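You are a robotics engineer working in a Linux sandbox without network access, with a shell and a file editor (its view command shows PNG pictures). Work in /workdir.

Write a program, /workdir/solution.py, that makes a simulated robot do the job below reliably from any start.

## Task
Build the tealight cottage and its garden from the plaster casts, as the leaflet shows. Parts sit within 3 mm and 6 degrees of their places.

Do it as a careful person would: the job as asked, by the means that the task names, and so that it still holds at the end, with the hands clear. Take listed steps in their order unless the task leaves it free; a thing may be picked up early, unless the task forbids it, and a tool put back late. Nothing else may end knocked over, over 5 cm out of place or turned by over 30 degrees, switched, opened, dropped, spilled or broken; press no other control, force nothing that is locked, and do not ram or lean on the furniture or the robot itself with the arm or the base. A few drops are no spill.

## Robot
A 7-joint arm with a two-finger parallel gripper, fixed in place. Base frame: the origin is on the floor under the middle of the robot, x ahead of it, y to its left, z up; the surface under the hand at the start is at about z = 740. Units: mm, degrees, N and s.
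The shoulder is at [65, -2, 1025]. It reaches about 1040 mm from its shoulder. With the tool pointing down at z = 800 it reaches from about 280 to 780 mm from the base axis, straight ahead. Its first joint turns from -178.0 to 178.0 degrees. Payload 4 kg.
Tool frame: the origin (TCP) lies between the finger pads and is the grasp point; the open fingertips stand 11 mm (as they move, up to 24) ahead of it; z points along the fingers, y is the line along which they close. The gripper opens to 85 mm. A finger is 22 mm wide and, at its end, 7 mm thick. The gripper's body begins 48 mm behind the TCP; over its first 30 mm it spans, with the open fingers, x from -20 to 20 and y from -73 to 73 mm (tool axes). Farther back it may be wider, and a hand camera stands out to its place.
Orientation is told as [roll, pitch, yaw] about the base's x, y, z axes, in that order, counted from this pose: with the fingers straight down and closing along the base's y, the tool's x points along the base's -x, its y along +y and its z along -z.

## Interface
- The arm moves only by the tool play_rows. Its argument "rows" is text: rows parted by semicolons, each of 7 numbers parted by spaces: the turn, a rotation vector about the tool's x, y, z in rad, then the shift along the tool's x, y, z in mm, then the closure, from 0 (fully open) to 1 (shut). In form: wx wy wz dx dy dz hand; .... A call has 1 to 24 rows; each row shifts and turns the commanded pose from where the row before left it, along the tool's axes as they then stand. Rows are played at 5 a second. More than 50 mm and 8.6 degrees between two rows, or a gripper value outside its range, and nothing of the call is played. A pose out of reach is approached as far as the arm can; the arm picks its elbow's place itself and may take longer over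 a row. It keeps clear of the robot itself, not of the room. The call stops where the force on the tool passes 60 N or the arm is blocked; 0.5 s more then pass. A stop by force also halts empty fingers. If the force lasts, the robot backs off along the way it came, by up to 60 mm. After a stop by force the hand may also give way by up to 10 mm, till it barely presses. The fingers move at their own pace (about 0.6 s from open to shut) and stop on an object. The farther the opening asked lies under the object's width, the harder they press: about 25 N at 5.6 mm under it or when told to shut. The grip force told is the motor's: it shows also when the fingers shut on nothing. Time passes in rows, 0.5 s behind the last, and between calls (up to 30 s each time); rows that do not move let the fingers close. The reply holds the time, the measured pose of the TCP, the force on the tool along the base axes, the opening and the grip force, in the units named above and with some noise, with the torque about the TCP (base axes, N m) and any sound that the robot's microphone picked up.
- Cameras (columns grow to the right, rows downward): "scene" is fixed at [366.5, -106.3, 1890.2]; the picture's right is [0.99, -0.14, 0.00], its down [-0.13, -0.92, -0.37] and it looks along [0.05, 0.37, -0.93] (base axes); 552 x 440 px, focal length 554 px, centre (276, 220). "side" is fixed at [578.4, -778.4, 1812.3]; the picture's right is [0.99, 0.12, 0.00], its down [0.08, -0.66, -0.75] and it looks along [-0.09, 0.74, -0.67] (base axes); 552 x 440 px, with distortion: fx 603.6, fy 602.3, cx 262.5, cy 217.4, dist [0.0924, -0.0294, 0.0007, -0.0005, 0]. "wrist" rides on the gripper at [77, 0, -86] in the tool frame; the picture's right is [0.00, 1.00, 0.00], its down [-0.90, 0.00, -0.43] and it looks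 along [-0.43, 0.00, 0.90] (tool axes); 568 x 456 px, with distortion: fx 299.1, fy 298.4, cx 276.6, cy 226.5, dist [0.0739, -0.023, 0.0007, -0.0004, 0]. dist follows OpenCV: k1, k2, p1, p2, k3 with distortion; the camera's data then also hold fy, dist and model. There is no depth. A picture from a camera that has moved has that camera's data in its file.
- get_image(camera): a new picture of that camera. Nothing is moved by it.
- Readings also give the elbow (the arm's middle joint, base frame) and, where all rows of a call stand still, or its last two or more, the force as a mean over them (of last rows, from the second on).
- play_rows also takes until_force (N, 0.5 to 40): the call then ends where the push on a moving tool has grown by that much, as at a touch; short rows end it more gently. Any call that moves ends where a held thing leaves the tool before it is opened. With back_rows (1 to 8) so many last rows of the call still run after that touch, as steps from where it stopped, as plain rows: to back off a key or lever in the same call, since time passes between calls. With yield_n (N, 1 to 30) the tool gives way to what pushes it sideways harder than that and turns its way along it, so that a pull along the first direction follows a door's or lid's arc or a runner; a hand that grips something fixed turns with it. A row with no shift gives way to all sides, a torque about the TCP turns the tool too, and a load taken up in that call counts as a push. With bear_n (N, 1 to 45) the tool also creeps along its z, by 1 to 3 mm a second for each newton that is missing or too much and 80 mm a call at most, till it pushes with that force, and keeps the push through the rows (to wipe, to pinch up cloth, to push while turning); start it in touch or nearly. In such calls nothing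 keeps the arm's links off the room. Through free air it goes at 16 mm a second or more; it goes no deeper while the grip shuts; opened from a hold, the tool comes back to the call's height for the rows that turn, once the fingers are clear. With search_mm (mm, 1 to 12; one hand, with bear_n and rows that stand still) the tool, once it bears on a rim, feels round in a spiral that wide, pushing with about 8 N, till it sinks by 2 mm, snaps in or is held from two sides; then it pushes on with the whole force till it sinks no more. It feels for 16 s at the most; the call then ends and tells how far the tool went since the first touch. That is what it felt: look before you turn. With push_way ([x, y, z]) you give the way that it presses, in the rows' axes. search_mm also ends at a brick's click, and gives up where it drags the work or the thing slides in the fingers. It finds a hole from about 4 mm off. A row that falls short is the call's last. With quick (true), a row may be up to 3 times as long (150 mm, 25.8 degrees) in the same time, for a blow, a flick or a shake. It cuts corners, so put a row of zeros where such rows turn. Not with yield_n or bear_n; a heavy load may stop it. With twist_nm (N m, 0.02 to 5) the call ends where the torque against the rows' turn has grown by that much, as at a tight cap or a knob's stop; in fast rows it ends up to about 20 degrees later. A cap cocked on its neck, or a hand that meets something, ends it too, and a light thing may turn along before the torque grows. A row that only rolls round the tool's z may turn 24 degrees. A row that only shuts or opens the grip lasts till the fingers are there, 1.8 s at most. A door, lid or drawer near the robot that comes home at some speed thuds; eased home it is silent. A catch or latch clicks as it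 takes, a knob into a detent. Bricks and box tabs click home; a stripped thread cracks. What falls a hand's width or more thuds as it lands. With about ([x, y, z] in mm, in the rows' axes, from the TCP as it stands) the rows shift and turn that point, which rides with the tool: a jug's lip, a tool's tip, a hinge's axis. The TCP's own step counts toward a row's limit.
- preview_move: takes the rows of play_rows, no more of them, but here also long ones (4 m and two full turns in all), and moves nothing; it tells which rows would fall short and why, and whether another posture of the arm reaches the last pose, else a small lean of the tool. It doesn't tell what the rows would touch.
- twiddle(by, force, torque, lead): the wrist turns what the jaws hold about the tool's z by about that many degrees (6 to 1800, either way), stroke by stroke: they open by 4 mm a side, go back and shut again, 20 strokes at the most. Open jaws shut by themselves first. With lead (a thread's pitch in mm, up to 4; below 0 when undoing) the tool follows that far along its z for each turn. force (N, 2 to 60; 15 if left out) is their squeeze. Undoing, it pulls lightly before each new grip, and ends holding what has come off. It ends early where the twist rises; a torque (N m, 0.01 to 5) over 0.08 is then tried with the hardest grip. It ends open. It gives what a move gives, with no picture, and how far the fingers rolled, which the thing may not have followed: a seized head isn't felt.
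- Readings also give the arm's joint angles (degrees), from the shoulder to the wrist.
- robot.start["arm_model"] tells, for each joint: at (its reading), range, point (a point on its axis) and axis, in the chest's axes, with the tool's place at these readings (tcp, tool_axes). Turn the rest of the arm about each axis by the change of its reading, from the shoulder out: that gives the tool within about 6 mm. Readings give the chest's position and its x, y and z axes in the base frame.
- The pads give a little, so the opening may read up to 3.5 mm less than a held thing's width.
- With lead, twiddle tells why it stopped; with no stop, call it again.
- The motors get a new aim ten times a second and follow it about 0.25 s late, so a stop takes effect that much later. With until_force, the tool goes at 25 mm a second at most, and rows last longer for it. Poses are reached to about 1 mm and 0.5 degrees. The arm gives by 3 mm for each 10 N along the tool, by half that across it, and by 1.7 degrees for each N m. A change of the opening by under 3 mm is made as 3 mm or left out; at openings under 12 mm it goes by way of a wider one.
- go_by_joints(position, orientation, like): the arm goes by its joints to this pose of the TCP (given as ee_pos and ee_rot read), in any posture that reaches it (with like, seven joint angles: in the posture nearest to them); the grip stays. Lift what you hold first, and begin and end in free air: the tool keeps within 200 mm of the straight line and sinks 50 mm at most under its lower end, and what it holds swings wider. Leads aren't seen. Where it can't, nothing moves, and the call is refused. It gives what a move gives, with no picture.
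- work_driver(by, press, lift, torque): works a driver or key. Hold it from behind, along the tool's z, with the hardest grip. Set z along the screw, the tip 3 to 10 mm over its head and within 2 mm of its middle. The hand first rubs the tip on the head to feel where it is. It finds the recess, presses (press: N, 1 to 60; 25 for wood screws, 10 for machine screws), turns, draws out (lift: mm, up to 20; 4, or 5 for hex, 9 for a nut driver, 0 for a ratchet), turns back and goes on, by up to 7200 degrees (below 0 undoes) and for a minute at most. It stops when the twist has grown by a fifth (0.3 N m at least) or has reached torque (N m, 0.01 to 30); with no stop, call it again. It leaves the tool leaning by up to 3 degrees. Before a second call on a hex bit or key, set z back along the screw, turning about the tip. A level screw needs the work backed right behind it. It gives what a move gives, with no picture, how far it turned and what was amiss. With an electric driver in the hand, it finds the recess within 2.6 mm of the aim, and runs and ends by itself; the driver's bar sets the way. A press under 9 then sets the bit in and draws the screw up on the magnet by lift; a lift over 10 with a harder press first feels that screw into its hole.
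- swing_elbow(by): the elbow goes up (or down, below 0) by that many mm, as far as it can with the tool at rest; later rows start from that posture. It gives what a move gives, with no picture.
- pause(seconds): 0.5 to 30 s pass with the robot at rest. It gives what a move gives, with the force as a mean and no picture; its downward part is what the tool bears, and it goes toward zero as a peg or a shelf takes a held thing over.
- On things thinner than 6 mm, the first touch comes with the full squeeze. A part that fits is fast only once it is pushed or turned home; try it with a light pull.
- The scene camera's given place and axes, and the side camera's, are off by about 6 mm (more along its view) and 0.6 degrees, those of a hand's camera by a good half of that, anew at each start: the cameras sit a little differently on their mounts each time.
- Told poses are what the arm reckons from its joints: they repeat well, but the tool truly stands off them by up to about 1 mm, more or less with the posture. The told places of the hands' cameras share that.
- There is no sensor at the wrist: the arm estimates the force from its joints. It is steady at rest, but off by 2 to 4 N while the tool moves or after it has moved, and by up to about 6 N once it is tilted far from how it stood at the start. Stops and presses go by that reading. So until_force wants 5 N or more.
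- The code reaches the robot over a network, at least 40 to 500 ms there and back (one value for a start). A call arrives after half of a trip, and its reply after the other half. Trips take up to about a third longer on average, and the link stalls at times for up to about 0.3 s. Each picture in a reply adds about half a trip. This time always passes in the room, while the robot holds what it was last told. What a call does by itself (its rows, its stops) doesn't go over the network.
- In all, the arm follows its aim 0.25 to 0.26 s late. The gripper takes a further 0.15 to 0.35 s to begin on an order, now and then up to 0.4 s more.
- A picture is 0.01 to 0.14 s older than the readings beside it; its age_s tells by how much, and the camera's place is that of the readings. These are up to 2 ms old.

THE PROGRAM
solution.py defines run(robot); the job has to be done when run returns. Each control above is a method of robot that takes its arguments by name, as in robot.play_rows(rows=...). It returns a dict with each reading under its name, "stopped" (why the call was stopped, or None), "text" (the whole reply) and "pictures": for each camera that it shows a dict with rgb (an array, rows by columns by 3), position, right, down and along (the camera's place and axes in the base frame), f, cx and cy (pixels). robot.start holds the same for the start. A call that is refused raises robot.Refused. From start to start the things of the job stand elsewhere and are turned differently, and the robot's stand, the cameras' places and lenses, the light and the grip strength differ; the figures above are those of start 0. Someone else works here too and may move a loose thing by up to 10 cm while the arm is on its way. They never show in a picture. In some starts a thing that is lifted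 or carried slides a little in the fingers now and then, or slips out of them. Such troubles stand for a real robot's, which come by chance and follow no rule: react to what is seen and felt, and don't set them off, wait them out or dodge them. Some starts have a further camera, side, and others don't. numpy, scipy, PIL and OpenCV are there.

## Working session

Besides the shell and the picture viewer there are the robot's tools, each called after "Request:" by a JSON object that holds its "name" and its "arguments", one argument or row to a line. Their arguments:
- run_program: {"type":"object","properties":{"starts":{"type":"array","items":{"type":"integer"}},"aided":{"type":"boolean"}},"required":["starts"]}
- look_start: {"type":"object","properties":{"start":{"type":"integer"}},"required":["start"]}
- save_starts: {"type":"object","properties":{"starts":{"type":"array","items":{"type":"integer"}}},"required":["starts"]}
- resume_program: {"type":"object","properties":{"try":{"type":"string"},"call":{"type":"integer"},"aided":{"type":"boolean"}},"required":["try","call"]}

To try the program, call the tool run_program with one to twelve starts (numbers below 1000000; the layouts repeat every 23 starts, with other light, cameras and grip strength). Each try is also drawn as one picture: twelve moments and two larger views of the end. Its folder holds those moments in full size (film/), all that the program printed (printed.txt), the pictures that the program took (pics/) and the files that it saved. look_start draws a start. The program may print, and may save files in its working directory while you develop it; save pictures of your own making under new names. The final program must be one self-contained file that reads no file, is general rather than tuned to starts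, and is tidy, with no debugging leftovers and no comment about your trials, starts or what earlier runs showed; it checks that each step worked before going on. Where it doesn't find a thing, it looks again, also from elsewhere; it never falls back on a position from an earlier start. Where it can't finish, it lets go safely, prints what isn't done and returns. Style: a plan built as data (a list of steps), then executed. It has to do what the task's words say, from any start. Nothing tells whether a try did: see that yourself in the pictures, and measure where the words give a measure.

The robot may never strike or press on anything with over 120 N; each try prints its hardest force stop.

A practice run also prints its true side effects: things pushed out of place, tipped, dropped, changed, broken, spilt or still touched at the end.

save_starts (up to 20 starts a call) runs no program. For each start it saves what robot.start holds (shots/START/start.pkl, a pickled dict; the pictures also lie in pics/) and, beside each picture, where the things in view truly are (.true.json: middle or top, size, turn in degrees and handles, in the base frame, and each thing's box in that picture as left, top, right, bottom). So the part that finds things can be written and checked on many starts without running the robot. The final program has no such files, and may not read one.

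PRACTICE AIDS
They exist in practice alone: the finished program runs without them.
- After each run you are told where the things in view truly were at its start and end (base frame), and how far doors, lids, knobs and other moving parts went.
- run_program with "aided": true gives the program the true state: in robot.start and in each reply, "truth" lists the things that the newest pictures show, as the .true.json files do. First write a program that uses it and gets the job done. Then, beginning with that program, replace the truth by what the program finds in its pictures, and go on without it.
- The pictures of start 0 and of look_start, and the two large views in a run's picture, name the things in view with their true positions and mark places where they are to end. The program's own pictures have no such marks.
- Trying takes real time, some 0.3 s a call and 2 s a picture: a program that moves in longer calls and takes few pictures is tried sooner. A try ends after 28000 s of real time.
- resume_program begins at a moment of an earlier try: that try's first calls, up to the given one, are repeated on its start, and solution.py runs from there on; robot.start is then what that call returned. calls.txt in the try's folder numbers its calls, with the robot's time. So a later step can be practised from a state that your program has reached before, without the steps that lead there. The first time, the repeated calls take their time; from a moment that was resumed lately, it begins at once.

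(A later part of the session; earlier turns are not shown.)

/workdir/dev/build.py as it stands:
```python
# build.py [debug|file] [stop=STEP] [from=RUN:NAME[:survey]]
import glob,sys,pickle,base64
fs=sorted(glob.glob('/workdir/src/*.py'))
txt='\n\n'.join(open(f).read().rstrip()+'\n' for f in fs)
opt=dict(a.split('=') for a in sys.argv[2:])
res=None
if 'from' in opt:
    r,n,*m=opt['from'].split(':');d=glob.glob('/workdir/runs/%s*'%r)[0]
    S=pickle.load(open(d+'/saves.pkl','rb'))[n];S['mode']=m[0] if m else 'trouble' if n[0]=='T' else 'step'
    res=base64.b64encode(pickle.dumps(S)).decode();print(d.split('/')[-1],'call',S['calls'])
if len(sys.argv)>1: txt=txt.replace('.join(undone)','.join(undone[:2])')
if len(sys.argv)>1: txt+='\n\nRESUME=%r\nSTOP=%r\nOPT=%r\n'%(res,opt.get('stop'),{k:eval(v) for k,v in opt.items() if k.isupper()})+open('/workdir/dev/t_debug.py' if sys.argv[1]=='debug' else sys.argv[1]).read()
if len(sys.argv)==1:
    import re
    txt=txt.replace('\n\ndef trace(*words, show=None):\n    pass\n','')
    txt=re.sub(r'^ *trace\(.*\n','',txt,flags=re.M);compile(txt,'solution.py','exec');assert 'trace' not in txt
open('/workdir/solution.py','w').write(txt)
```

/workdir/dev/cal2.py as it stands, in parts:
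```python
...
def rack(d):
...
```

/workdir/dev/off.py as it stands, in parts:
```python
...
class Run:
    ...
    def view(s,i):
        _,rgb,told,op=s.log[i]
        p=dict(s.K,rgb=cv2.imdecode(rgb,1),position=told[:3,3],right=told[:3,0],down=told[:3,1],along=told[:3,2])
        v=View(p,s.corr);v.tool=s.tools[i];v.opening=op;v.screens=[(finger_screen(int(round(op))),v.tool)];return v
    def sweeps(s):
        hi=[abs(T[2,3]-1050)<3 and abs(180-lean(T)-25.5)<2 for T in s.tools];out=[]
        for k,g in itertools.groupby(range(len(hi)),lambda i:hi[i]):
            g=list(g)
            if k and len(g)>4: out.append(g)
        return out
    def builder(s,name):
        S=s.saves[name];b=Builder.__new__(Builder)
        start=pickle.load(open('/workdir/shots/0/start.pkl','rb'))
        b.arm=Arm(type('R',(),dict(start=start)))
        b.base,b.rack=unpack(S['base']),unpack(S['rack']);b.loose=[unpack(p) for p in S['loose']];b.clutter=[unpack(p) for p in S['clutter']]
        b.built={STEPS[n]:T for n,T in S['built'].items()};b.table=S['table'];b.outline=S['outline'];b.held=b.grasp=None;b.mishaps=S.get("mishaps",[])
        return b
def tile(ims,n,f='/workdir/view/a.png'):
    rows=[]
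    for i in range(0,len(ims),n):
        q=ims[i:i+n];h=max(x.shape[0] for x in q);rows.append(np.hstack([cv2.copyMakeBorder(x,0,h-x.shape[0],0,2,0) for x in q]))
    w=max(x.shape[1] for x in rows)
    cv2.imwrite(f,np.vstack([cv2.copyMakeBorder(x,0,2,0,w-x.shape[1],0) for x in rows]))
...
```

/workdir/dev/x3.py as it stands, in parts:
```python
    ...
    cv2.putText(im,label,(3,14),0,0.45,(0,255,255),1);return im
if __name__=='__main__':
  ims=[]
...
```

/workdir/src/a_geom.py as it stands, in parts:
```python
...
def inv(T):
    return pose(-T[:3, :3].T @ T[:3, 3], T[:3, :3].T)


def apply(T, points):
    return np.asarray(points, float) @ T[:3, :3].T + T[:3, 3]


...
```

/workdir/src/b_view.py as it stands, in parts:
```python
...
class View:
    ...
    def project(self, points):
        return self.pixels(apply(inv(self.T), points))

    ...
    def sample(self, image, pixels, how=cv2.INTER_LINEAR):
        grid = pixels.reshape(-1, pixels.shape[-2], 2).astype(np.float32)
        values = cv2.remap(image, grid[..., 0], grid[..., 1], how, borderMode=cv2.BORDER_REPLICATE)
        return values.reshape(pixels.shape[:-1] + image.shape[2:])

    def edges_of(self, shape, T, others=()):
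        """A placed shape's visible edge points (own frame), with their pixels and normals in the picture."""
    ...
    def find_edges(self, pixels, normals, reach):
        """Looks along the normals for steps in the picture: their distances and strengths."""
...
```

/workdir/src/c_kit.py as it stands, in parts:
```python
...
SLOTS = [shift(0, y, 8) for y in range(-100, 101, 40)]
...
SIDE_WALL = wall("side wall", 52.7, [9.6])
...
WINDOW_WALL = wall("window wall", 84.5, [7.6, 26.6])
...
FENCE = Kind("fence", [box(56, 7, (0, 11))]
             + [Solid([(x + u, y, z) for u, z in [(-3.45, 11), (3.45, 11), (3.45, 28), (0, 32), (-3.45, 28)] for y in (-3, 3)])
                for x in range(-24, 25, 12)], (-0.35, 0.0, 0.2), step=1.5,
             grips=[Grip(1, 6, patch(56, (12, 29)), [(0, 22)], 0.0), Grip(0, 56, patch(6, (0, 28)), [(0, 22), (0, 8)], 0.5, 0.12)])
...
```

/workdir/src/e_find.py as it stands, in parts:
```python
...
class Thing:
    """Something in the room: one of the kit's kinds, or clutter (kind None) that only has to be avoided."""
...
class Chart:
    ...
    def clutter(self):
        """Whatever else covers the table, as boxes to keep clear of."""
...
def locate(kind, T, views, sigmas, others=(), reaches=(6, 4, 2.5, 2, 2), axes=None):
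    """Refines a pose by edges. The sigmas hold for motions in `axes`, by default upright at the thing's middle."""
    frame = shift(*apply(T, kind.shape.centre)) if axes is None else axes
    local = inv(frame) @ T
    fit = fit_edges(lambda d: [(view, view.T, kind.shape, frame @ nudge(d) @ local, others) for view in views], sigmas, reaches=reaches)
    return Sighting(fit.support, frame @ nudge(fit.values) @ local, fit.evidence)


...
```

View /workdir/runs/034_start41/film.png

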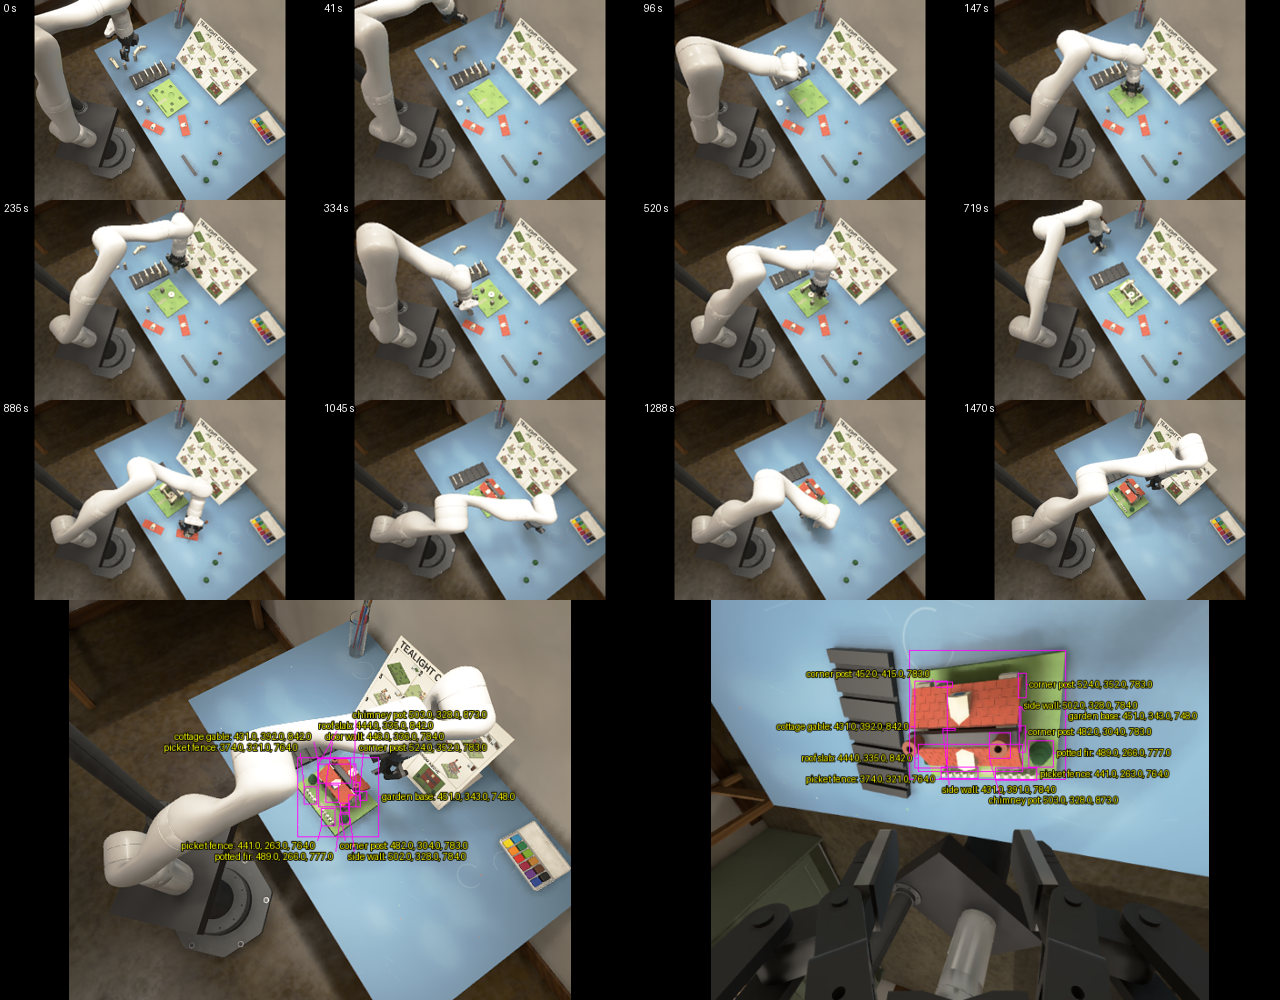

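```bash
cd /workdir && ls view shots/0 shots/0/pics | head -40; cat dev/off.py | head -50
```

```text
shots/0:
pics
start.pkl

shots/0/pics:
000_scene.json
000_scene.png
000_scene.true.json
000_side.json
000_side.png
000_side.true.json
000_wrist.json
000_wrist.png
000_wrist.true.json

view:
a.png
b.png
m0.png
m1.png
m2.png
m3.png
import pickle,numpy as np,sys,glob,time,os
exec('\n'.join(open(f).read() for f in sorted(glob.glob('/workdir/src/*.py'))))
np.set_printoptions(precision=2,suppress=True,linewidth=200,legacy='1.25')
KINDS={k.name:k for k in PARTS+[BASE,RACK]}
def unpack(p): return p and (Thing(KINDS[p[0]],p[1]) if p[0] else Thing(None,p[1],Shape([Solid(p[2])])))
class Run:
    def __init__(s,r):
        s.d=r if os.path.isdir(r) else glob.glob('/workdir/runs/%s*'%r)[0]
        s.log,s.K=pickle.load(open(s.d+'/log.pkl','rb'));s.shows,s.corr=pickle.load(open(s.d+'/shows.pkl','rb'))
        s.saves=pickle.load(open(s.d+'/saves.pkl','rb'))
        s.tools=[l[2]@inv(CAMERA_MOUNT) for l in s.log]
    def view(s,i):
        _,rgb,told,op=s.log[i]
        p=dict(s.K,rgb=cv2.imdecode(rgb,1),position=told[:3,3],right=told[:3,0],down=told[:3,1],along=told[:3,2])
        v=View(p,s.corr);v.tool=s.tools[i];v.opening=op;v.screens=[(finger_screen(int(round(op))),v.tool)];return v
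    def sweeps(s):
        hi=[abs(T[2,3]-1050)<3 and abs(180-lean(T)-25.5)<2 for T in s.tools];out=[]
        for k,g in itertools.groupby(range(len(hi)),lambda i:hi[i]):
            g=list(g)
            if k and len(g)>4: out.append(g)
        return out
    def builder(s,name):
        S=s.saves[name];b=Builder.__new__(Builder)
        start=pickle.load(open('/workdir/shots/0/start.pkl','rb'))
        b.arm=Arm(type('R',(),dict(start=start)))
        b.base,b.rack=unpack(S['base']),unpack(S['rack']);b.loose=[unpack(p) for p in S['loose']];b.clutter=[unpack(p) for p in S['clutter']]
        b.built={STEPS[n]:T for n,T in S['built'].items()};b.table=S['table'];b.outline=S['outline'];b.held=b.grasp=None;b.mishaps=S.get("mishaps",[])
        return b
def tile(ims,n,f='/workdir/view/a.png'):
    rows=[]
    for i in range(0,len(ims),n):
        q=ims[i:i+n];h=max(x.shape[0] for x in q);rows.append(np.hstack([cv2.copyMakeBorder(x,0,h-x.shape[0],0,2,0) for x in q]))
    w=max(x.shape[1] for x in rows)
    cv2.imwrite(f,np.vstack([cv2.copyMakeBorder(x,0,2,0,w-x.shape[1],0) for x in rows]))
def chart_im(ch,things=()):
    im=np.zeros(ch.bare.shape+(3,),'uint8');im[(np.array(ch.layers)>0).any(0)]=(90,90,90);im[ch.bare]=(120,70,30)
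    for th in things:
        for s in th.shape.material: cv2.polylines(im,[cv2.convexHull(ch.cells(apply(th.T,s.points)).round().astype('int32'))],True,(0,255,255) if th.kind else (0,0,255))
    x,y,w,h=cv2.boundingRect(ch.top);return im[y:y+h,x:x+w][::-1]
```

```bash
cd /workdir && cat > dev/leaf.py <<'EOF'
exec(open('/workdir/dev/off.py').read())
ims=[]
for r in sys.argv[1:]:
    R=Run(r);b=R.builder('tealight');L=b.clutter[0]
    c=L.shape.corners;f=c[:,0].min();y0,y1=c[:,1].min(),c[:,1].max()
    u,v=np.meshgrid(np.linspace(y1+15,y0-15,760),np.linspace(1.08,-0.02,540))
    P=apply(L.T,np.dstack([f+3+v*122,u,v*265]))
    best=None
    for i in range(len(R.log)):
        if i%1: continue
        T=R.log[i][2];loc=apply(inv(T),P[::60,::80].reshape(-1,3))
        if loc[:,2].min()<50: continue
        sh=(np.abs(loc[:,0]/loc[:,2])<0.9)&(loc[:,1]/loc[:,2]>-0.72)&(loc[:,1]/loc[:,2]<0.35)
        s=sh.mean()-loc[:,2].mean()/3000
        if best is None or s>best[0]: best=(s,i)
    V=R.view(best[1]);print(r,best)
    ims.append(V.sample(V.rgb,V.project(P),cv2.INTER_CUBIC)[...,::-1])
tile(ims,2)
EOF
python3 dev/leaf.py 034_start36 034_start41 034_start43 034_start47
```

```text
034_start36 (0.44473384653772335, 5)
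034_start41 (0.6787764279135291, 107)
034_start43 (0.5226294702842053, 6)
034_start47 (0.678518088756729, 102)
```

View /workdir/view/a.png

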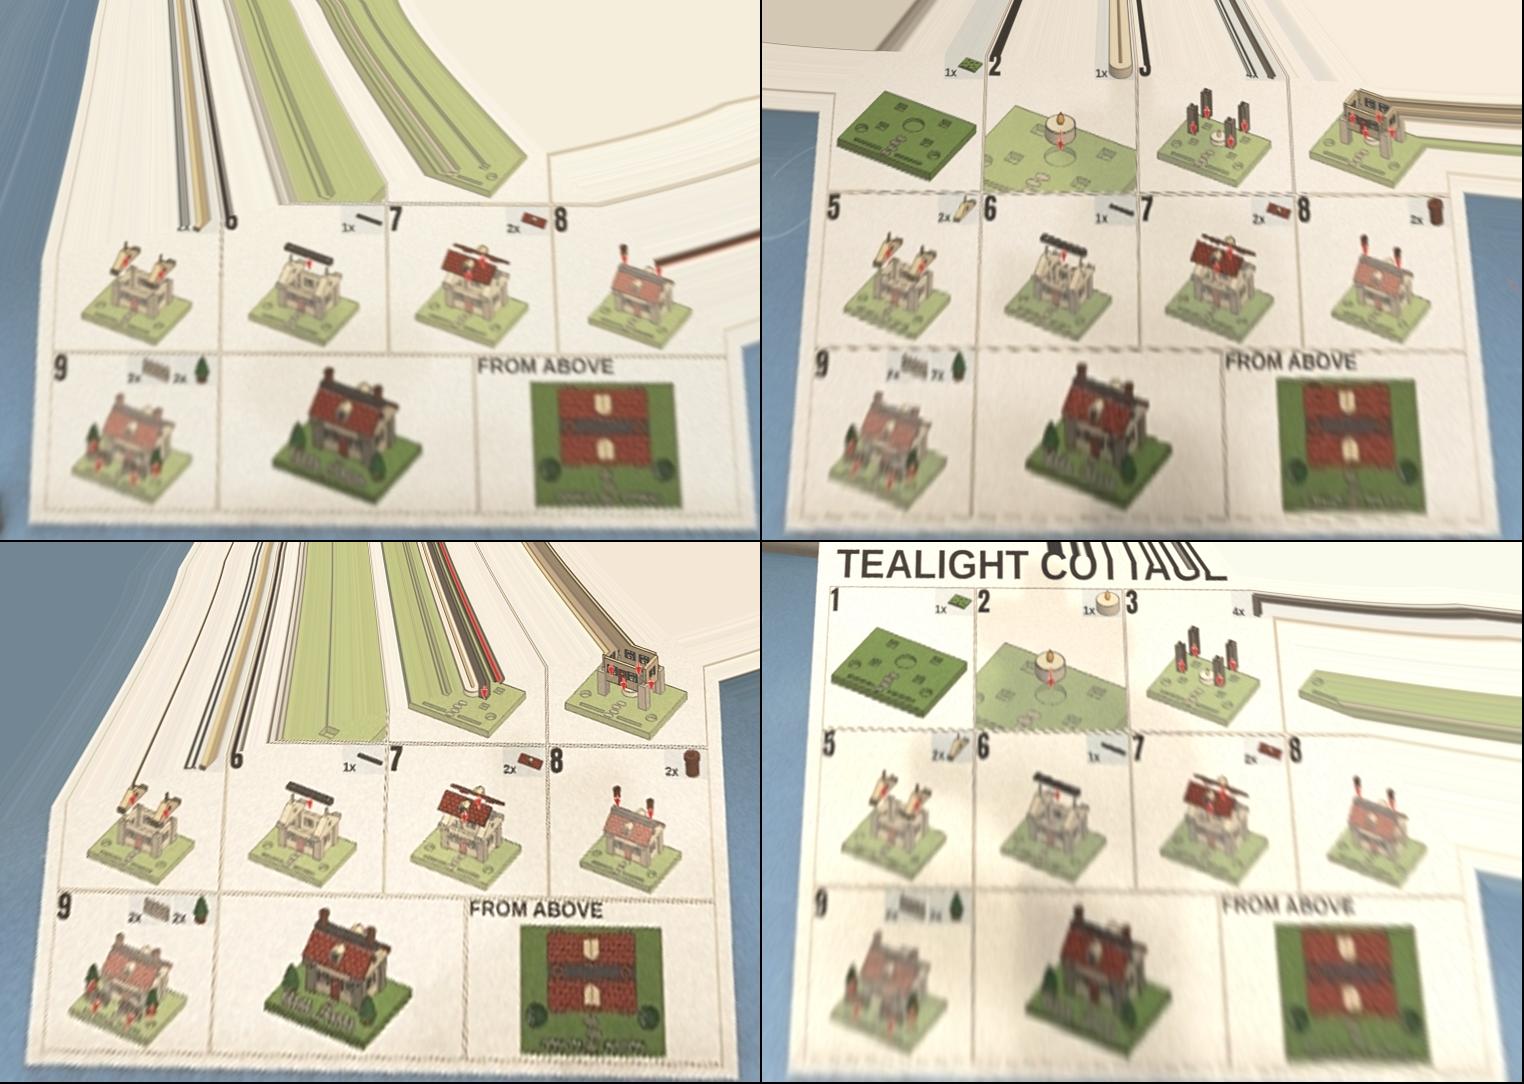

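```bash
cd /workdir && python3 dev/build.py && cp solution.py dev/good_034.py && python3 -m pyflakes solution.py 2>&1 | head; python3 dev/build.py debug DROP=3 SEED=1
```

```text
python3.13: No module named pyflakes
```

Request:
{"name": "run_program", "arguments": {
  "starts": [108,109,110,111,112,113,114,115]
}}

```text
start 108: the program ran to its end; ended at 2075 s after 1016 calls; force stops 0; side effects: none; picture: runs/035_start108/film.png
truly, at the start (base frame, mm): garden base middle [387.0, 411.0, 748.0], turned -49.0 degrees; battery tealight middle [536.0, 49.0, 757.0], turned 118.0 degrees; corner post middle [380.0, 628.0, 776.0], turned 158.0 degrees; corner post middle [216.0, 307.0, 776.0], turned -177.0 degrees; corner post middle [78.0, 626.0, 776.0], turned 88.0 degrees; corner post middle [121.0, 710.0, 776.0], turned -154.0 degrees; picket fence middle [108.0, 457.0, 764.0], turned -46.0 degrees; picket fence middle [136.0, 485.0, 764.0], turned -46.0 degrees; side wall middle [165.0, 513.0, 776.0], turned -46.0 degrees; side wall middle [193.0, 541.0, 776.0], turned -46.0 degrees; door wall middle [222.0, 569.0, 776.0], turned -46.0 degrees; window wall middle [250.0, 597.0, 776.0], turned -46.0 degrees; cottage gable middle [3.0, 556.0, 770.0], turned -151.0 degrees; roof slab middle [438.0, 140.0, 754.0], turned -39.0 degrees; chimney pot middle [541.0, 172.0, 752.0], turned 105.0 degrees; potted fir middle [338.0, 208.0, 769.0], turned 70.0 degrees
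truly, at the end (base frame, mm): garden base middle [387.0, 411.0, 748.0], turned -49.0 degrees; battery tealight middle [405.0, 426.0, 767.0], turned 114.0 degrees; corner post middle [412.0, 369.0, 783.0], turned 41.0 degrees; corner post middle [398.0, 483.0, 783.0], turned -140.0 degrees; corner post middle [349.0, 441.0, 783.0], turned -49.0 degrees; corner post middle [460.0, 410.0, 783.0], turned 131.0 degrees; picket fence middle [365.0, 334.0, 764.0], turned 131.0 degrees; picket fence middle [308.0, 401.0, 764.0], turned 130.0 degrees; side wall middle [374.0, 462.0, 784.0], turned -139.0 degrees; side wall middle [436.0, 389.0, 784.0], turned -139.0 degrees; door wall middle [380.0, 405.0, 784.0], turned -49.0 degrees; window wall middle [429.0, 447.0, 784.0], turned -50.0 degrees; cottage gable middle [436.0, 389.0, 842.0], turned 131.0 degrees; roof slab middle [380.0, 404.0, 842.0], turned -49.0 degrees; chimney pot middle [374.0, 463.0, 873.0], turned 102.0 degrees; potted fir middle [311.0, 449.0, 777.0], turned 172.0 degrees
left wall: dropped.
left gable: dropped.
left fir: dropped.
Looking again: no fir in sight.
The cottage and its garden are built.
built 20 N 26.7 presses 20

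start 109: the program ran to its end; ended at 2841 s after 1346 calls; force stops 0; side effects: none; picture: runs/035_start109/film.png
truly, at the start (base frame, mm): garden base middle [452.0, 225.0, 748.0], turned -133.0 degrees; battery tealight middle [669.0, 271.0, 757.0], turned -16.0 degrees; corner post middle [286.0, 450.0, 776.0], turned -14.0 degrees; corner post middle [519.0, 355.0, 776.0], turned -107.0 degrees; corner post middle [600.0, 305.0, 776.0], turned -88.0 degrees; corner post middle [504.0, 482.0, 776.0], turned -29.0 degrees; picket fence middle [282.0, 289.0, 764.0], turned -43.0 degrees; picket fence middle [309.0, 318.0, 764.0], turned -43.0 degrees; side wall middle [336.0, 348.0, 776.0], turned -43.0 degrees; side wall middle [363.0, 377.0, 776.0], turned -43.0 degrees; door wall middle [391.0, 406.0, 776.0], turned -43.0 degrees; window wall middle [418.0, 435.0, 776.0], turned -43.0 degrees; cottage gable middle [233.0, 259.0, 770.0], turned 44.0 degrees; roof slab middle [563.0, 21.0, 754.0], turned 105.0 degrees; chimney pot middle [776.0, 3.0, 752.0], turned 89.0 degrees; potted fir middle [653.0, -88.0, 769.0], turned -14.0 degrees
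truly, at the end (base frame, mm): garden base middle [452.0, 225.0, 748.0], turned -133.0 degrees; battery tealight middle [469.0, 209.0, 767.0], turned -13.0 degrees; corner post middle [412.0, 196.0, 783.0], turned -43.0 degrees; corner post middle [478.0, 267.0, 783.0], turned -133.0 degrees; corner post middle [525.0, 222.0, 783.0], turned 137.0 degrees; corner post middle [459.0, 152.0, 783.0], turned 47.0 degrees; picket fence middle [433.0, 303.0, 764.0], turned 47.0 degrees; picket fence middle [246.0, 487.0, 743.0], turned -109.0 degrees; side wall middle [435.0, 174.0, 784.0], turned 138.0 degrees; side wall middle [502.0, 245.0, 784.0], turned -43.0 degrees; door wall middle [445.0, 231.0, 784.0], turned -133.0 degrees; window wall middle [492.0, 187.0, 784.0], turned -133.0 degrees; cottage gable middle [436.0, 174.0, 842.0], turned 47.0 degrees; roof slab middle [445.0, 233.0, 842.0], turned -133.0 degrees; chimney pot middle [435.0, 174.0, 873.0], turned 91.0 degrees; potted fir middle [653.0, -88.0, 769.0], turned -14.0 degrees
right wall: dropped.
ridge: dropped.
left fence: dropped.
right fence: the fence is not where it was.
right fence: the fence is not where it was.
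right fence: the fence is not where it was.
right fence: the fence is not where it was.
right fence: the fence is not where it was.
right fence: the fence is not where it was.
right fence: the fence is not where it was.
right fence: the fence is not where it was.
Stopping: the right fence could not be set.
Not done: right fence, left fir.
built 17 N 34.2 presses 17

start 110: the program ran to its end; ended at 1716 s after 980 calls; force stops 0; side effects: none; picture: runs/035_start110/film.png
truly, at the start (base frame, mm): garden base middle [451.0, 343.0, 748.0], turned -41.0 degrees; battery tealight middle [291.0, 271.0, 757.0], turned -89.0 degrees; corner post middle [351.0, 235.0, 776.0], turned 32.0 degrees; corner post middle [185.0, 565.0, 776.0], turned -1.0 degrees; corner post middle [439.0, 555.0, 776.0], turned -142.0 degrees; corner post middle [138.0, 489.0, 776.0], turned 113.0 degrees; picket fence middle [226.0, 403.0, 764.0], turned -50.0 degrees; picket fence middle [257.0, 429.0, 764.0], turned -50.0 degrees; side wall middle [288.0, 454.0, 776.0], turned -50.0 degrees; side wall middle [319.0, 480.0, 776.0], turned -50.0 degrees; door wall middle [350.0, 505.0, 776.0], turned -50.0 degrees; window wall middle [381.0, 531.0, 776.0], turned -50.0 degrees; cottage gable middle [51.0, 511.0, 770.0], turned 51.0 degrees; roof slab middle [401.0, 145.0, 754.0], turned -14.0 degrees; chimney pot middle [792.0, 78.0, 752.0], turned 7.0 degrees; potted fir middle [770.0, 25.0, 769.0], turned -152.0 degrees
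truly, at the end (base frame, mm): garden base middle [451.0, 343.0, 748.0], turned -41.0 degrees; battery tealight middle [467.0, 361.0, 767.0], turned -84.0 degrees; corner post middle [452.0, 416.0, 783.0], turned -131.0 degrees; corner post middle [482.0, 304.0, 783.0], turned 48.0 degrees; corner post middle [409.0, 368.0, 783.0], turned -41.0 degrees; corner post middle [524.0, 352.0, 783.0], turned 139.0 degrees; picket fence middle [440.0, 264.0, 764.0], turned 138.0 degrees; picket fence middle [375.0, 321.0, 764.0], turned -41.0 degrees; side wall middle [431.0, 392.0, 784.0], turned 49.0 degrees; side wall middle [503.0, 328.0, 784.0], turned -131.0 degrees; door wall middle [446.0, 336.0, 784.0], turned -41.0 degrees; window wall middle [488.0, 384.0, 784.0], turned -41.0 degrees; cottage gable middle [430.0, 391.0, 842.0], turned -41.0 degrees; roof slab middle [445.0, 334.0, 842.0], turned -41.0 degrees; chimney pot middle [431.0, 392.0, 873.0], turned 9.0 degrees; potted fir middle [489.0, 266.0, 777.0], turned 32.0 degrees
Looking again: no side wall in sight.
tealight: dropped.
front left post: it has shifted in the fingers.
left chimney pot: dropped.
left fence: dropped.
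The cottage and its garden are built.
built 20 N 31.7 presses 18

start 111: the program ran to its end; ended at 1419 s after 815 calls; force stops 0; side effects: none; picture: runs/035_start111/film.png
truly, at the start (base frame, mm): garden base middle [353.0, 249.0, 748.0], turned 130.0 degrees; battery tealight middle [706.0, -17.0, 757.0], turned -82.0 degrees; corner post middle [220.0, 555.0, 776.0], turned 167.0 degrees; corner post middle [135.0, 540.0, 776.0], turned 145.0 degrees; corner post middle [51.0, 468.0, 776.0], turned -20.0 degrees; corner post middle [185.0, 695.0, 776.0], turned -150.0 degrees; picket fence middle [204.0, 359.0, 764.0], turned -38.0 degrees; picket fence middle [229.0, 390.0, 764.0], turned -38.0 degrees; side wall middle [253.0, 422.0, 776.0], turned -38.0 degrees; side wall middle [278.0, 453.0, 776.0], turned -38.0 degrees; door wall middle [303.0, 485.0, 776.0], turned -38.0 degrees; window wall middle [327.0, 517.0, 776.0], turned -38.0 degrees; cottage gable middle [451.0, 536.0, 770.0], turned -140.0 degrees; roof slab middle [546.0, 338.0, 754.0], turned -89.0 degrees; chimney pot middle [769.0, 52.0, 752.0], turned -99.0 degrees; potted fir middle [656.0, 127.0, 769.0], turned -127.0 degrees
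truly, at the end (base frame, mm): garden base middle [353.0, 249.0, 748.0], turned 130.0 degrees; battery tealight middle [336.0, 234.0, 767.0], turned 48.0 degrees; corner post middle [343.0, 177.0, 783.0], turned 40.0 degrees; corner post middle [392.0, 219.0, 783.0], turned 130.0 degrees; corner post middle [329.0, 292.0, 783.0], turned -140.0 degrees; corner post middle [280.0, 250.0, 783.0], turned -49.0 degrees; picket fence middle [376.0, 326.0, 764.0], turned -49.0 degrees; picket fence middle [433.0, 259.0, 764.0], turned -49.0 degrees; side wall middle [305.0, 271.0, 784.0], turned 40.0 degrees; side wall middle [367.0, 197.0, 784.0], turned 41.0 degrees; door wall middle [361.0, 255.0, 784.0], turned -50.0 degrees; window wall middle [312.0, 213.0, 784.0], turned -50.0 degrees; cottage gable middle [367.0, 197.0, 842.0], turned -50.0 degrees; roof slab middle [310.0, 212.0, 842.0], turned -50.0 degrees; chimney pot middle [304.0, 271.0, 873.0], turned -105.0 degrees; potted fir middle [429.0, 211.0, 777.0], turned 139.0 degrees
window wall: dropped.
left gable: dropped.
right fence: dropped.
The cottage and its garden are built.
built 20 N 15.9 presses 20

start 112: the program ran to its end; ended at 1412 s after 816 calls; force stops 0; side effects: none; picture: runs/035_start112/film.png
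truly, at the start (base frame, mm): garden base middle [594.0, 180.0, 748.0], turned -89.0 degrees; battery tealight middle [694.0, -245.0, 757.0], turned 27.0 degrees; corner post middle [464.0, 524.0, 776.0], turned -157.0 degrees; corner post middle [521.0, 645.0, 776.0], turned 123.0 degrees; corner post middle [394.0, 185.0, 776.0], turned 150.0 degrees; corner post middle [453.0, 454.0, 776.0], turned 97.0 degrees; picket fence middle [390.0, 363.0, 764.0], turned -92.0 degrees; picket fence middle [430.0, 361.0, 764.0], turned -92.0 degrees; side wall middle [470.0, 359.0, 776.0], turned -92.0 degrees; side wall middle [510.0, 358.0, 776.0], turned -92.0 degrees; door wall middle [550.0, 356.0, 776.0], turned -92.0 degrees; window wall middle [590.0, 354.0, 776.0], turned -92.0 degrees; cottage gable middle [689.0, 404.0, 770.0], turned 72.0 degrees; roof slab middle [611.0, -14.0, 754.0], turned 128.0 degrees; chimney pot middle [617.0, -190.0, 752.0], turned -88.0 degrees; potted fir middle [428.0, -291.0, 769.0], turned -127.0 degrees
truly, at the end (base frame, mm): garden base middle [594.0, 180.0, 748.0], turned -89.0 degrees; battery tealight middle [617.0, 181.0, 767.0], turned 28.0 degrees; corner post middle [585.0, 228.0, 783.0], turned -89.0 degrees; corner post middle [650.0, 133.0, 783.0], turned 91.0 degrees; corner post middle [586.0, 132.0, 783.0], turned 0.0 degrees; picket fence middle [528.0, 136.0, 764.0], turned -89.0 degrees; picket fence middle [527.0, 223.0, 764.0], turned 91.0 degrees; side wall middle [618.0, 133.0, 784.0], turned -180.0 degrees; side wall middle [617.0, 228.0, 784.0], turned -179.0 degrees; door wall middle [585.0, 180.0, 784.0], turned -89.0 degrees; window wall middle [649.0, 180.0, 784.0], turned -89.0 degrees;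 cottage gable middle [618.0, 133.0, 842.0], turned -90.0 degrees; roof slab middle [651.0, 181.0, 842.0], turned 90.0 degrees; chimney pot middle [617.0, 229.0, 873.0], turned -87.0 degrees; potted fir middle [560.0, 258.0, 777.0], turned 54.0 degrees; cottage gable middle [617.0, 229.0, 842.0], turned -89.0 degrees
back right post: dropped.
window wall: dropped.
left gable: dropped.
The cottage and its garden are built.
built 20 N 27.9 presses 19

start 113: the program ran to its end; ended at 2931 s after 1387 calls; force stops 0; side effects: none; picture: runs/035_start113/film.png
truly, at the start (base frame, mm): garden base middle [455.0, 351.0, 748.0], turned -78.0 degrees; battery tealight middle [667.0, 41.0, 757.0], turned -148.0 degrees; corner post middle [251.0, 303.0, 776.0], turned 109.0 degrees; corner post middle [52.0, 508.0, 776.0], turned -154.0 degrees; corner post middle [136.0, 653.0, 776.0], turned 148.0 degrees; corner post middle [259.0, 729.0, 776.0], turned -173.0 degrees; picket fence middle [172.0, 376.0, 764.0], turned -41.0 degrees; picket fence middle [199.0, 406.0, 764.0], turned -41.0 degrees; side wall middle [225.0, 436.0, 776.0], turned -41.0 degrees; side wall middle [252.0, 466.0, 776.0], turned -41.0 degrees; door wall middle [278.0, 496.0, 776.0], turned -41.0 degrees; window wall middle [305.0, 526.0, 776.0], turned -41.0 degrees; cottage gable middle [106.0, 530.0, 770.0], turned -116.0 degrees; roof slab middle [690.0, 164.0, 754.0], turned -50.0 degrees; chimney pot middle [444.0, 83.0, 752.0], turned -160.0 degrees; potted fir middle [566.0, 24.0, 769.0], turned 134.0 degrees
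truly, at the end (base frame, mm): garden base middle [455.0, 351.0, 748.0], turned -78.0 degrees; battery tealight middle [477.0, 356.0, 767.0], turned -153.0 degrees; corner post middle [519.0, 316.0, 783.0], turned 102.0 degrees; corner post middle [456.0, 302.0, 783.0], turned 12.0 degrees; corner post middle [436.0, 396.0, 783.0], turned -77.0 degrees; corner post middle [499.0, 410.0, 783.0], turned -168.0 degrees; picket fence middle [399.0, 294.0, 764.0], turned 102.0 degrees; picket fence middle [381.0, 380.0, 764.0], turned -78.0 degrees; side wall middle [467.0, 403.0, 784.0], turned -168.0 degrees; side wall middle [488.0, 309.0, 784.0], turned 12.0 degrees; door wall middle [446.0, 350.0, 784.0], turned -78.0 degrees; window wall middle [509.0, 363.0, 784.0], turned 102.0 degrees; cottage gable middle [488.0, 309.0, 842.0], turned -78.0 degrees; roof slab middle [445.0, 350.0, 842.0], turned -78.0 degrees; chimney pot middle [488.0, 309.0, 873.0], turned -165.0 degrees; potted fir middle [439.0, 267.0, 777.0], turned -50.0 degrees
Looking again: no window wall, side wall in sight.
Looking again: no window wall, side wall, side wall in sight.
Looking again: no window wall, door wall in sight.
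front right post: dropped.
Looking again: no door wall in sight.
Looking again: no door wall in sight.
Looking again: no window wall, side wall, side wall in sight.
Looking again: no window wall in sight.
left wall: dropped.
right wall: the side wall is not where it was.
left chimney pot: dropped.
The cottage and its garden are built.
built 20 N 26.5 presses 20

start 114: the program ran to its end; ended at 1788 s after 916 calls; force stops 0; side effects: none; picture: runs/035_start114/film.png
truly, at the start (base frame, mm): garden base middle [441.0, 295.0, 748.0], turned -70.0 degrees; battery tealight middle [599.0, 168.0, 757.0], turned 50.0 degrees; corner post middle [487.0, 544.0, 776.0], turned -12.0 degrees; corner post middle [150.0, 698.0, 776.0], turned -22.0 degrees; corner post middle [466.0, 501.0, 776.0], turned -65.0 degrees; corner post middle [166.0, 535.0, 776.0], turned 173.0 degrees; picket fence middle [184.0, 346.0, 764.0], turned -40.0 degrees; picket fence middle [210.0, 376.0, 764.0], turned -40.0 degrees; side wall middle [236.0, 407.0, 776.0], turned -40.0 degrees; side wall middle [262.0, 437.0, 776.0], turned -40.0 degrees; door wall middle [288.0, 468.0, 776.0], turned -40.0 degrees; window wall middle [314.0, 498.0, 776.0], turned -40.0 degrees; cottage gable middle [68.0, 509.0, 770.0], turned 131.0 degrees; roof slab middle [710.0, -68.0, 754.0], turned -139.0 degrees; chimney pot middle [865.0, 94.0, 752.0], turned 148.0 degrees; potted fir middle [637.0, -27.0, 769.0], turned 102.0 degrees
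truly, at the end (base frame, mm): garden base middle [441.0, 295.0, 748.0], turned -70.0 degrees; battery tealight middle [463.0, 303.0, 767.0], turned 56.0 degrees; corner post middle [509.0, 269.0, 783.0], turned 110.0 degrees; corner post middle [477.0, 359.0, 783.0], turned -160.0 degrees; corner post middle [449.0, 247.0, 783.0], turned 20.0 degrees; corner post middle [417.0, 337.0, 783.0], turned -70.0 degrees; picket fence middle [393.0, 232.0, 764.0], turned 110.0 degrees; picket fence middle [364.0, 314.0, 764.0], turned 109.0 degrees; side wall middle [480.0, 259.0, 784.0], turned -160.0 degrees; side wall middle [447.0, 348.0, 784.0], turned -160.0 degrees; door wall middle [433.0, 292.0, 784.0], turned -70.0 degrees; window wall middle [493.0, 314.0, 784.0], turned 110.0 degrees; cottage gable middle [480.0, 259.0, 842.0], turned 110.0 degrees; roof slab middle [495.0, 315.0, 842.0], turned 110.0 degrees; chimney pot middle [480.0, 258.0, 873.0], turned 124.0 degrees; potted fir middle [437.0, 211.0, 777.0], turned -74.0 degrees
door wall: dropped.
door wall: it has shifted in the fingers.
right gable: dropped.
left chimney pot: dropped.
The cottage and its garden are built.
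built 20 N 27.1 presses 19

start 115: the program ran to its end; ended at 4586 s after 1744 calls; force stops 0; side effects: none; picture: runs/035_start115/film.png
truly, at the start (base frame, mm): garden base middle [398.0, 271.0, 748.0], turned -106.0 degrees; battery tealight middle [620.0, 233.0, 757.0], turned -88.0 degrees; corner post middle [326.0, 112.0, 776.0], turned -40.0 degrees; corner post middle [250.0, 188.0, 776.0], turned 152.0 degrees; corner post middle [526.0, 398.0, 776.0], turned -84.0 degrees; corner post middle [74.0, 480.0, 776.0], turned 148.0 degrees; picket fence middle [180.0, 322.0, 764.0], turned -45.0 degrees; picket fence middle [209.0, 350.0, 764.0], turned -45.0 degrees; side wall middle [237.0, 378.0, 776.0], turned -45.0 degrees; side wall middle [265.0, 407.0, 776.0], turned -45.0 degrees; door wall middle [293.0, 435.0, 776.0], turned -45.0 degrees; window wall middle [322.0, 463.0, 776.0], turned -45.0 degrees; cottage gable middle [-9.0, 564.0, 770.0], turned -60.0 degrees; roof slab middle [801.0, 61.0, 754.0], turned -47.0 degrees; chimney pot middle [569.0, 205.0, 752.0], turned -111.0 degrees; potted fir middle [576.0, 1.0, 769.0], turned -29.0 degrees
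truly, at the end (base frame, mm): garden base middle [398.0, 271.0, 748.0], turned -106.0 degrees; battery tealight middle [419.0, 265.0, 767.0], turned -86.0 degrees; corner post middle [437.0, 209.0, 783.0], turned 74.0 degrees; corner post middle [464.0, 302.0, 783.0], turned 164.0 degrees; corner post middle [402.0, 319.0, 783.0], turned -107.0 degrees; corner post middle [376.0, 227.0, 783.0], turned -16.0 degrees; picket fence middle [180.0, 322.0, 764.0], turned -45.0 degrees; picket fence middle [69.0, 499.0, 756.0], turned -45.0 degrees; side wall middle [433.0, 310.0, 784.0], turned 164.0 degrees; side wall middle [262.0, 404.0, 776.0], turned -45.0 degrees; door wall middle [450.0, 255.0, 784.0], turned -106.0 degrees; window wall middle [285.0, 404.0, 783.0], turned -50.0 degrees; cottage gable middle [-9.0, 564.0, 770.0], turned -60.0 degrees; roof slab middle [801.0, 61.0, 754.0], turned -47.0 degrees; chimney pot middle [569.0, 205.0, 752.0], turned -111.0 degrees; potted fir middle [576.0, 1.0, 769.0], turned -29.0 degrees
window wall: dropped.
window wall: no grasp suits it.
Looking again: no door wall in sight.
Looking again: no door wall in sight.
Looking again: no door wall in sight.
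right wall: no grasp suits it.
Looking again: no door wall in sight.
Looking again: no door wall in sight.
Looking again: no door wall in sight.
right wall: no grasp suits it.
Looking again: no door wall in sight.
Looking again: no door wall in sight.
Looking again: no door wall in sight.
right wall: no grasp suits it.
Looking again: no door wall in sight.
Looking again: no door wall in sight.
Looking again: no door wall in sight.
right wall: no grasp suits it.
Looking again: no door wall in sight.
Looking again: no door wall in sight.
Looking again: no door wall in sight.
right wall: no grasp suits it.
Looking again: no door wall in sight.
Looking again: no door wall in sight.
Looking again: no door wall in sight.
right wall: no grasp suits it.
Looking again: no door wall in sight.
Looking again: no door wall in sight.
Looking again: no door wall in sight.
right wall: no grasp suits it.
Looking again: no door wall in sight.
Looking again: no door wall in sight.
Looking again: no door wall in sight.
right wall: no grasp suits it.
Stopping: the right wall could not be set.
Not done: right wall, door wall.
built 7 N 20.9 presses 7
```

```bash
cd /workdir; grep -m 40 "^slot\|^stock\|^calib" runs/035_start113/trace.txt | cut -c1-170 | head -30; echo; grep -m 14 "^slot\|^stock\|^calib" runs/035_start110/trace.txt | cut -c1-170 | tail -7
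```

```text
calibrated 0.98 [-2.13  1.56 -4.9  -0.04 -0.27 -0.17]
slot 0 window wall [0.36 0.33 0.25 0.22 0.56 0.47 0.33 0.15 0.62 0.62 0.43 0.22] [ 0.3 -0.2  0.   0.   0.   0.5]
slot 1 window wall [0.29 0.36 0.29 0.25 0.55 0.48 0.31 0.36 0.65 0.65 0.41 0.38] [ 0.2  0.5  0.   0.   0.  -0.4]
slot 2 window wall [0.29 0.29 0.21 0.21 0.59 0.59 0.37 0.33 0.6  0.41 0.34 0.38] [-16.1   0.2   0.    0.    0.    0.1]
slot 3 side wall [0.34 0.32 0.25 0.34 0.66 0.66 0.3  0.3  0.53 0.4  0.31 0.4 ] [ 0.1  0.3  0.   0.   0.  -0. ]
slot 4 fence [0.74 0.74 0.41 0.39 0.31 0.31 0.26 0.17 0.3  0.27 0.31 0.25] [-0.1 -0.1  0.   0.   0.  -0. ]
slot 5 fence [0.71 0.71 0.42 0.23 0.4  0.4  0.29 0.33 0.35 0.34 0.34 0.29] [-0.3 -0.2  0.   0.   0.  -0.1]
slot 0 window wall [0.36 0.33 0.25 0.22 0.56 0.47 0.33 0.15 0.62 0.62 0.43 0.22] [ 0.3 -0.2  0.   0.   0.   0.5]
slot 1 window wall [0.29 0.36 0.29 0.25 0.55 0.48 0.31 0.36 0.65 0.65 0.41 0.38] [ 0.2  0.5  0.   0.   0.  -0.4]
slot 2 window wall [0.29 0.29 0.21 0.21 0.59 0.59 0.37 0.33 0.6  0.41 0.34 0.38] [-16.1   0.2   0.    0.    0.    0.1]
slot 3 side wall [0.34 0.32 0.25 0.34 0.66 0.66 0.3  0.3  0.53 0.4  0.31 0.4 ] [ 0.1  0.3  0.   0.   0.  -0. ]
slot 4 fence [0.74 0.74 0.41 0.39 0.31 0.31 0.26 0.17 0.3  0.27 0.31 0.25] [-0.1 -0.1  0.   0.   0.  -0. ]
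slot 5 fence [0.71 0.71 0.42 0.23 0.4  0.4  0.29 0.33 0.35 0.34 0.34 0.29] [-0.3 -0.2  0.   0.   0.  -0.1]
stock 7 [('door wall', 277.0, 495.0, 0), ('side wall', 224.0, 436.0, 0), ('fence', 198.0, 406.0, 0), ('fence', 171.0, 376.0, 0), ('chimney pot', 443.0, 82.0, 0), ('gable'
slot 0 window wall [0.29 0.24 0.24 0.18 0.52 0.51 0.2  0.26 0.63 0.63 0.34 0.37] [-0.1 -0.3  0.   0.   0.  -0. ]
slot 1 window wall [0.38 0.39 0.3  0.24 0.59 0.54 0.42 0.36 0.68 0.68 0.54 0.45] [ 0.1 -0.4  0.   0.   0.   0.1]
slot 2 side wall [0.31 0.32 0.22 0.2  0.63 0.63 0.26 0.25 0.51 0.46 0.33 0.28] [-0.4  0.3  0.   0.   0.   0.1]
slot 3 side wall [0.26 0.33 0.31 0.23 0.63 0.63 0.26 0.28 0.54 0.44 0.3  0.32] [-0.3  0.4  0.   0.   0.   0.2]
slot 4 fence [0.81 0.81 0.42 0.37 0.32 0.43 0.33 0.14 0.4  0.35 0.36 0.23] [-0.3 -0.1  0.   0.   0.   0. ]
slot 5 fence [0.87 0.87 0.44 0.37 0.42 0.42 0.24 0.32 0.42 0.4  0.22 0.36] [-0.3 -0.1  0.   0.   0.   0.2]
slot 0 window wall [0.29 0.24 0.24 0.18 0.52 0.51 0.2  0.26 0.63 0.63 0.34 0.37] [-0.1 -0.3  0.   0.   0.  -0. ]
slot 1 window wall [0.38 0.39 0.3  0.24 0.59 0.54 0.42 0.36 0.68 0.68 0.54 0.45] [ 0.1 -0.4  0.   0.   0.   0.1]
slot 2 side wall [0.31 0.32 0.22 0.2  0.63 0.63 0.26 0.25 0.51 0.46 0.33 0.28] [-0.4  0.3  0.   0.   0.   0.1]
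slot 3 side wall [0.26 0.33 0.31 0.23 0.63 0.63 0.26 0.28 0.54 0.44 0.3  0.32] [-0.3  0.4  0.   0.   0.   0.2]
slot 4 fence [0.81 0.81 0.42 0.37 0.32 0.43 0.33 0.14 0.4  0.35 0.36 0.23] [-0.3 -0.1  0.   0.   0.   0. ]
slot 5 fence [0.87 0.87 0.44 0.37 0.42 0.42 0.24 0.32 0.42 0.4  0.22 0.36] [-0.3 -0.1  0.   0.   0.   0.2]
stock 7 [('door wall', 278.0, 496.0, 0), ('fence', 198.0, 406.0, 0), ('fence', 171.0, 376.0, 0), ('gable', 54.0, 650.0, 0), ('fir', 616.0, -54.0, 0), ('slab', 758.0, 230.
slot 0 window wall [0.3  0.31 0.26 0.19 0.5  0.43 0.22 0.22 0.56 0.56 0.33 0.32] [-0.1 -0.2  0.   0.   0.  -0. ]
slot 1 window wall [0.37 0.36 0.29 0.25 0.55 0.49 0.43 0.32 0.64 0.64 0.55 0.44] [-0.1 -0.4  0.   0.   0.   0. ]
slot 2 side wall [0.33 0.35 0.23 0.22 0.66 0.66 0.27 0.4  0.52 0.48 0.35 0.35] [-0.4  0.3  0.   0.   0.   0.1]

slot 0 window wall [0.29 0.28 0.21 0.19 0.66 0.58 0.23 0.16 0.77 0.77 0.24 0.2 ] [ 1.1 -0.1  0.   0.   0.   0. ]
slot 1 window wall [0.32 0.34 0.15 0.2  0.63 0.54 0.37 0.28 0.71 0.71 0.43 0.2 ] [ 0.  -0.1  0.   0.   0.   0. ]
slot 2 side wall [0.31 0.32 0.28 0.15 0.64 0.64 0.33 0.27 0.55 0.47 0.2  0.23] [-0.1 -0.   0.   0.   0.   0.2]
slot 3 side wall [0.32 0.33 0.26 0.25 0.77 0.77 0.36 0.36 0.57 0.56 0.28 0.23] [-0.1  0.   0.   0.   0.   0.1]
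slot 4 fence [0.79 0.79 0.42 0.42 0.43 0.43 0.18 0.27 0.4  0.44 0.15 0.34] [-0.1  0.1  0.   0.   0.  -0.1]
slot 5 fence [0.79 0.79 0.41 0.55 0.33 0.3  0.12 0.36 0.31 0.24 0.2  0.32] [-0.2  0.1  0.   0.   0.  -0. ]
stock 4 [('window wall', 380.0, 530.0, 0), ('door wall', 350.0, 504.0, 0), ('side wall', 288.0, 453.0, 0), ('fence', 257.0, 428.0, 0), ('fence', 226.0, 403.0, 0), ('teali
```

```bash
cd /workdir && cat > dev/rk.py <<'EOF'
exec(open('/workdir/dev/off.py').read())
def rackviews(R,k=0):
    sw=R.sweeps()[k];i=sw[-1]+1
    if k==0: i+=5
    return [R.view(j) for j in range(i,i+3)]
if __name__=='__main__':
    ims=[]
    for r in sys.argv[1:]:
        R=Run(r);b=R.builder('tealight');vs=rackviews(R)
        kinds=[WINDOW_WALL,WINDOW_WALL,SIDE_WALL,SIDE_WALL,FENCE,FENCE]
        fe=[t for t in b.loose if t.kind is FENCE][0]
        if apply(inv(b.rack.T),fe.centre)[1]<0: kinds=kinds[::-1]
        th=[Thing(k,b.rack.T@s) for k,s in zip(kinds,SLOTS)]
        for v in vs:
            p=v.project(np.vstack([apply(t.T,t.shape.corners) for t in th]));lo=np.maximum(p.min(0).astype(int)-8,0);hi=p.max(0).astype(int)+8
            z=2
            im=cv2.resize(v.rgb[lo[1]:hi[1],lo[0]:hi[0],::-1],None,fx=z,fy=z,interpolation=cv2.INTER_CUBIC)
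            for t in th:
                o=[b.rack.body]+[u.body for u in th if u is not t]
                T=locate(t.kind,t.T,vs,[4,0.7,0,0,0,0.7],o,(6,3,2),axes=t.T).T
                _,px,n,w=v.edges_of(t.shape,T,o)
                if not len(px): continue
                f,s=v.find_edges(px,n,2)
                for q,a,c in zip(px,f,s): cv2.circle(im,tuple(((q-lo+.5)*z-.5).round().astype(int)),1,(0,255,0) if abs(a)<0.8 and c>3 else (255,0,0) if c<=3 else (0,0,255),-1)
            ims.append(im)
    tile(ims,3)
EOF
python3 dev/rk.py 035_start113 035_start110
```

```text
(no output)
```

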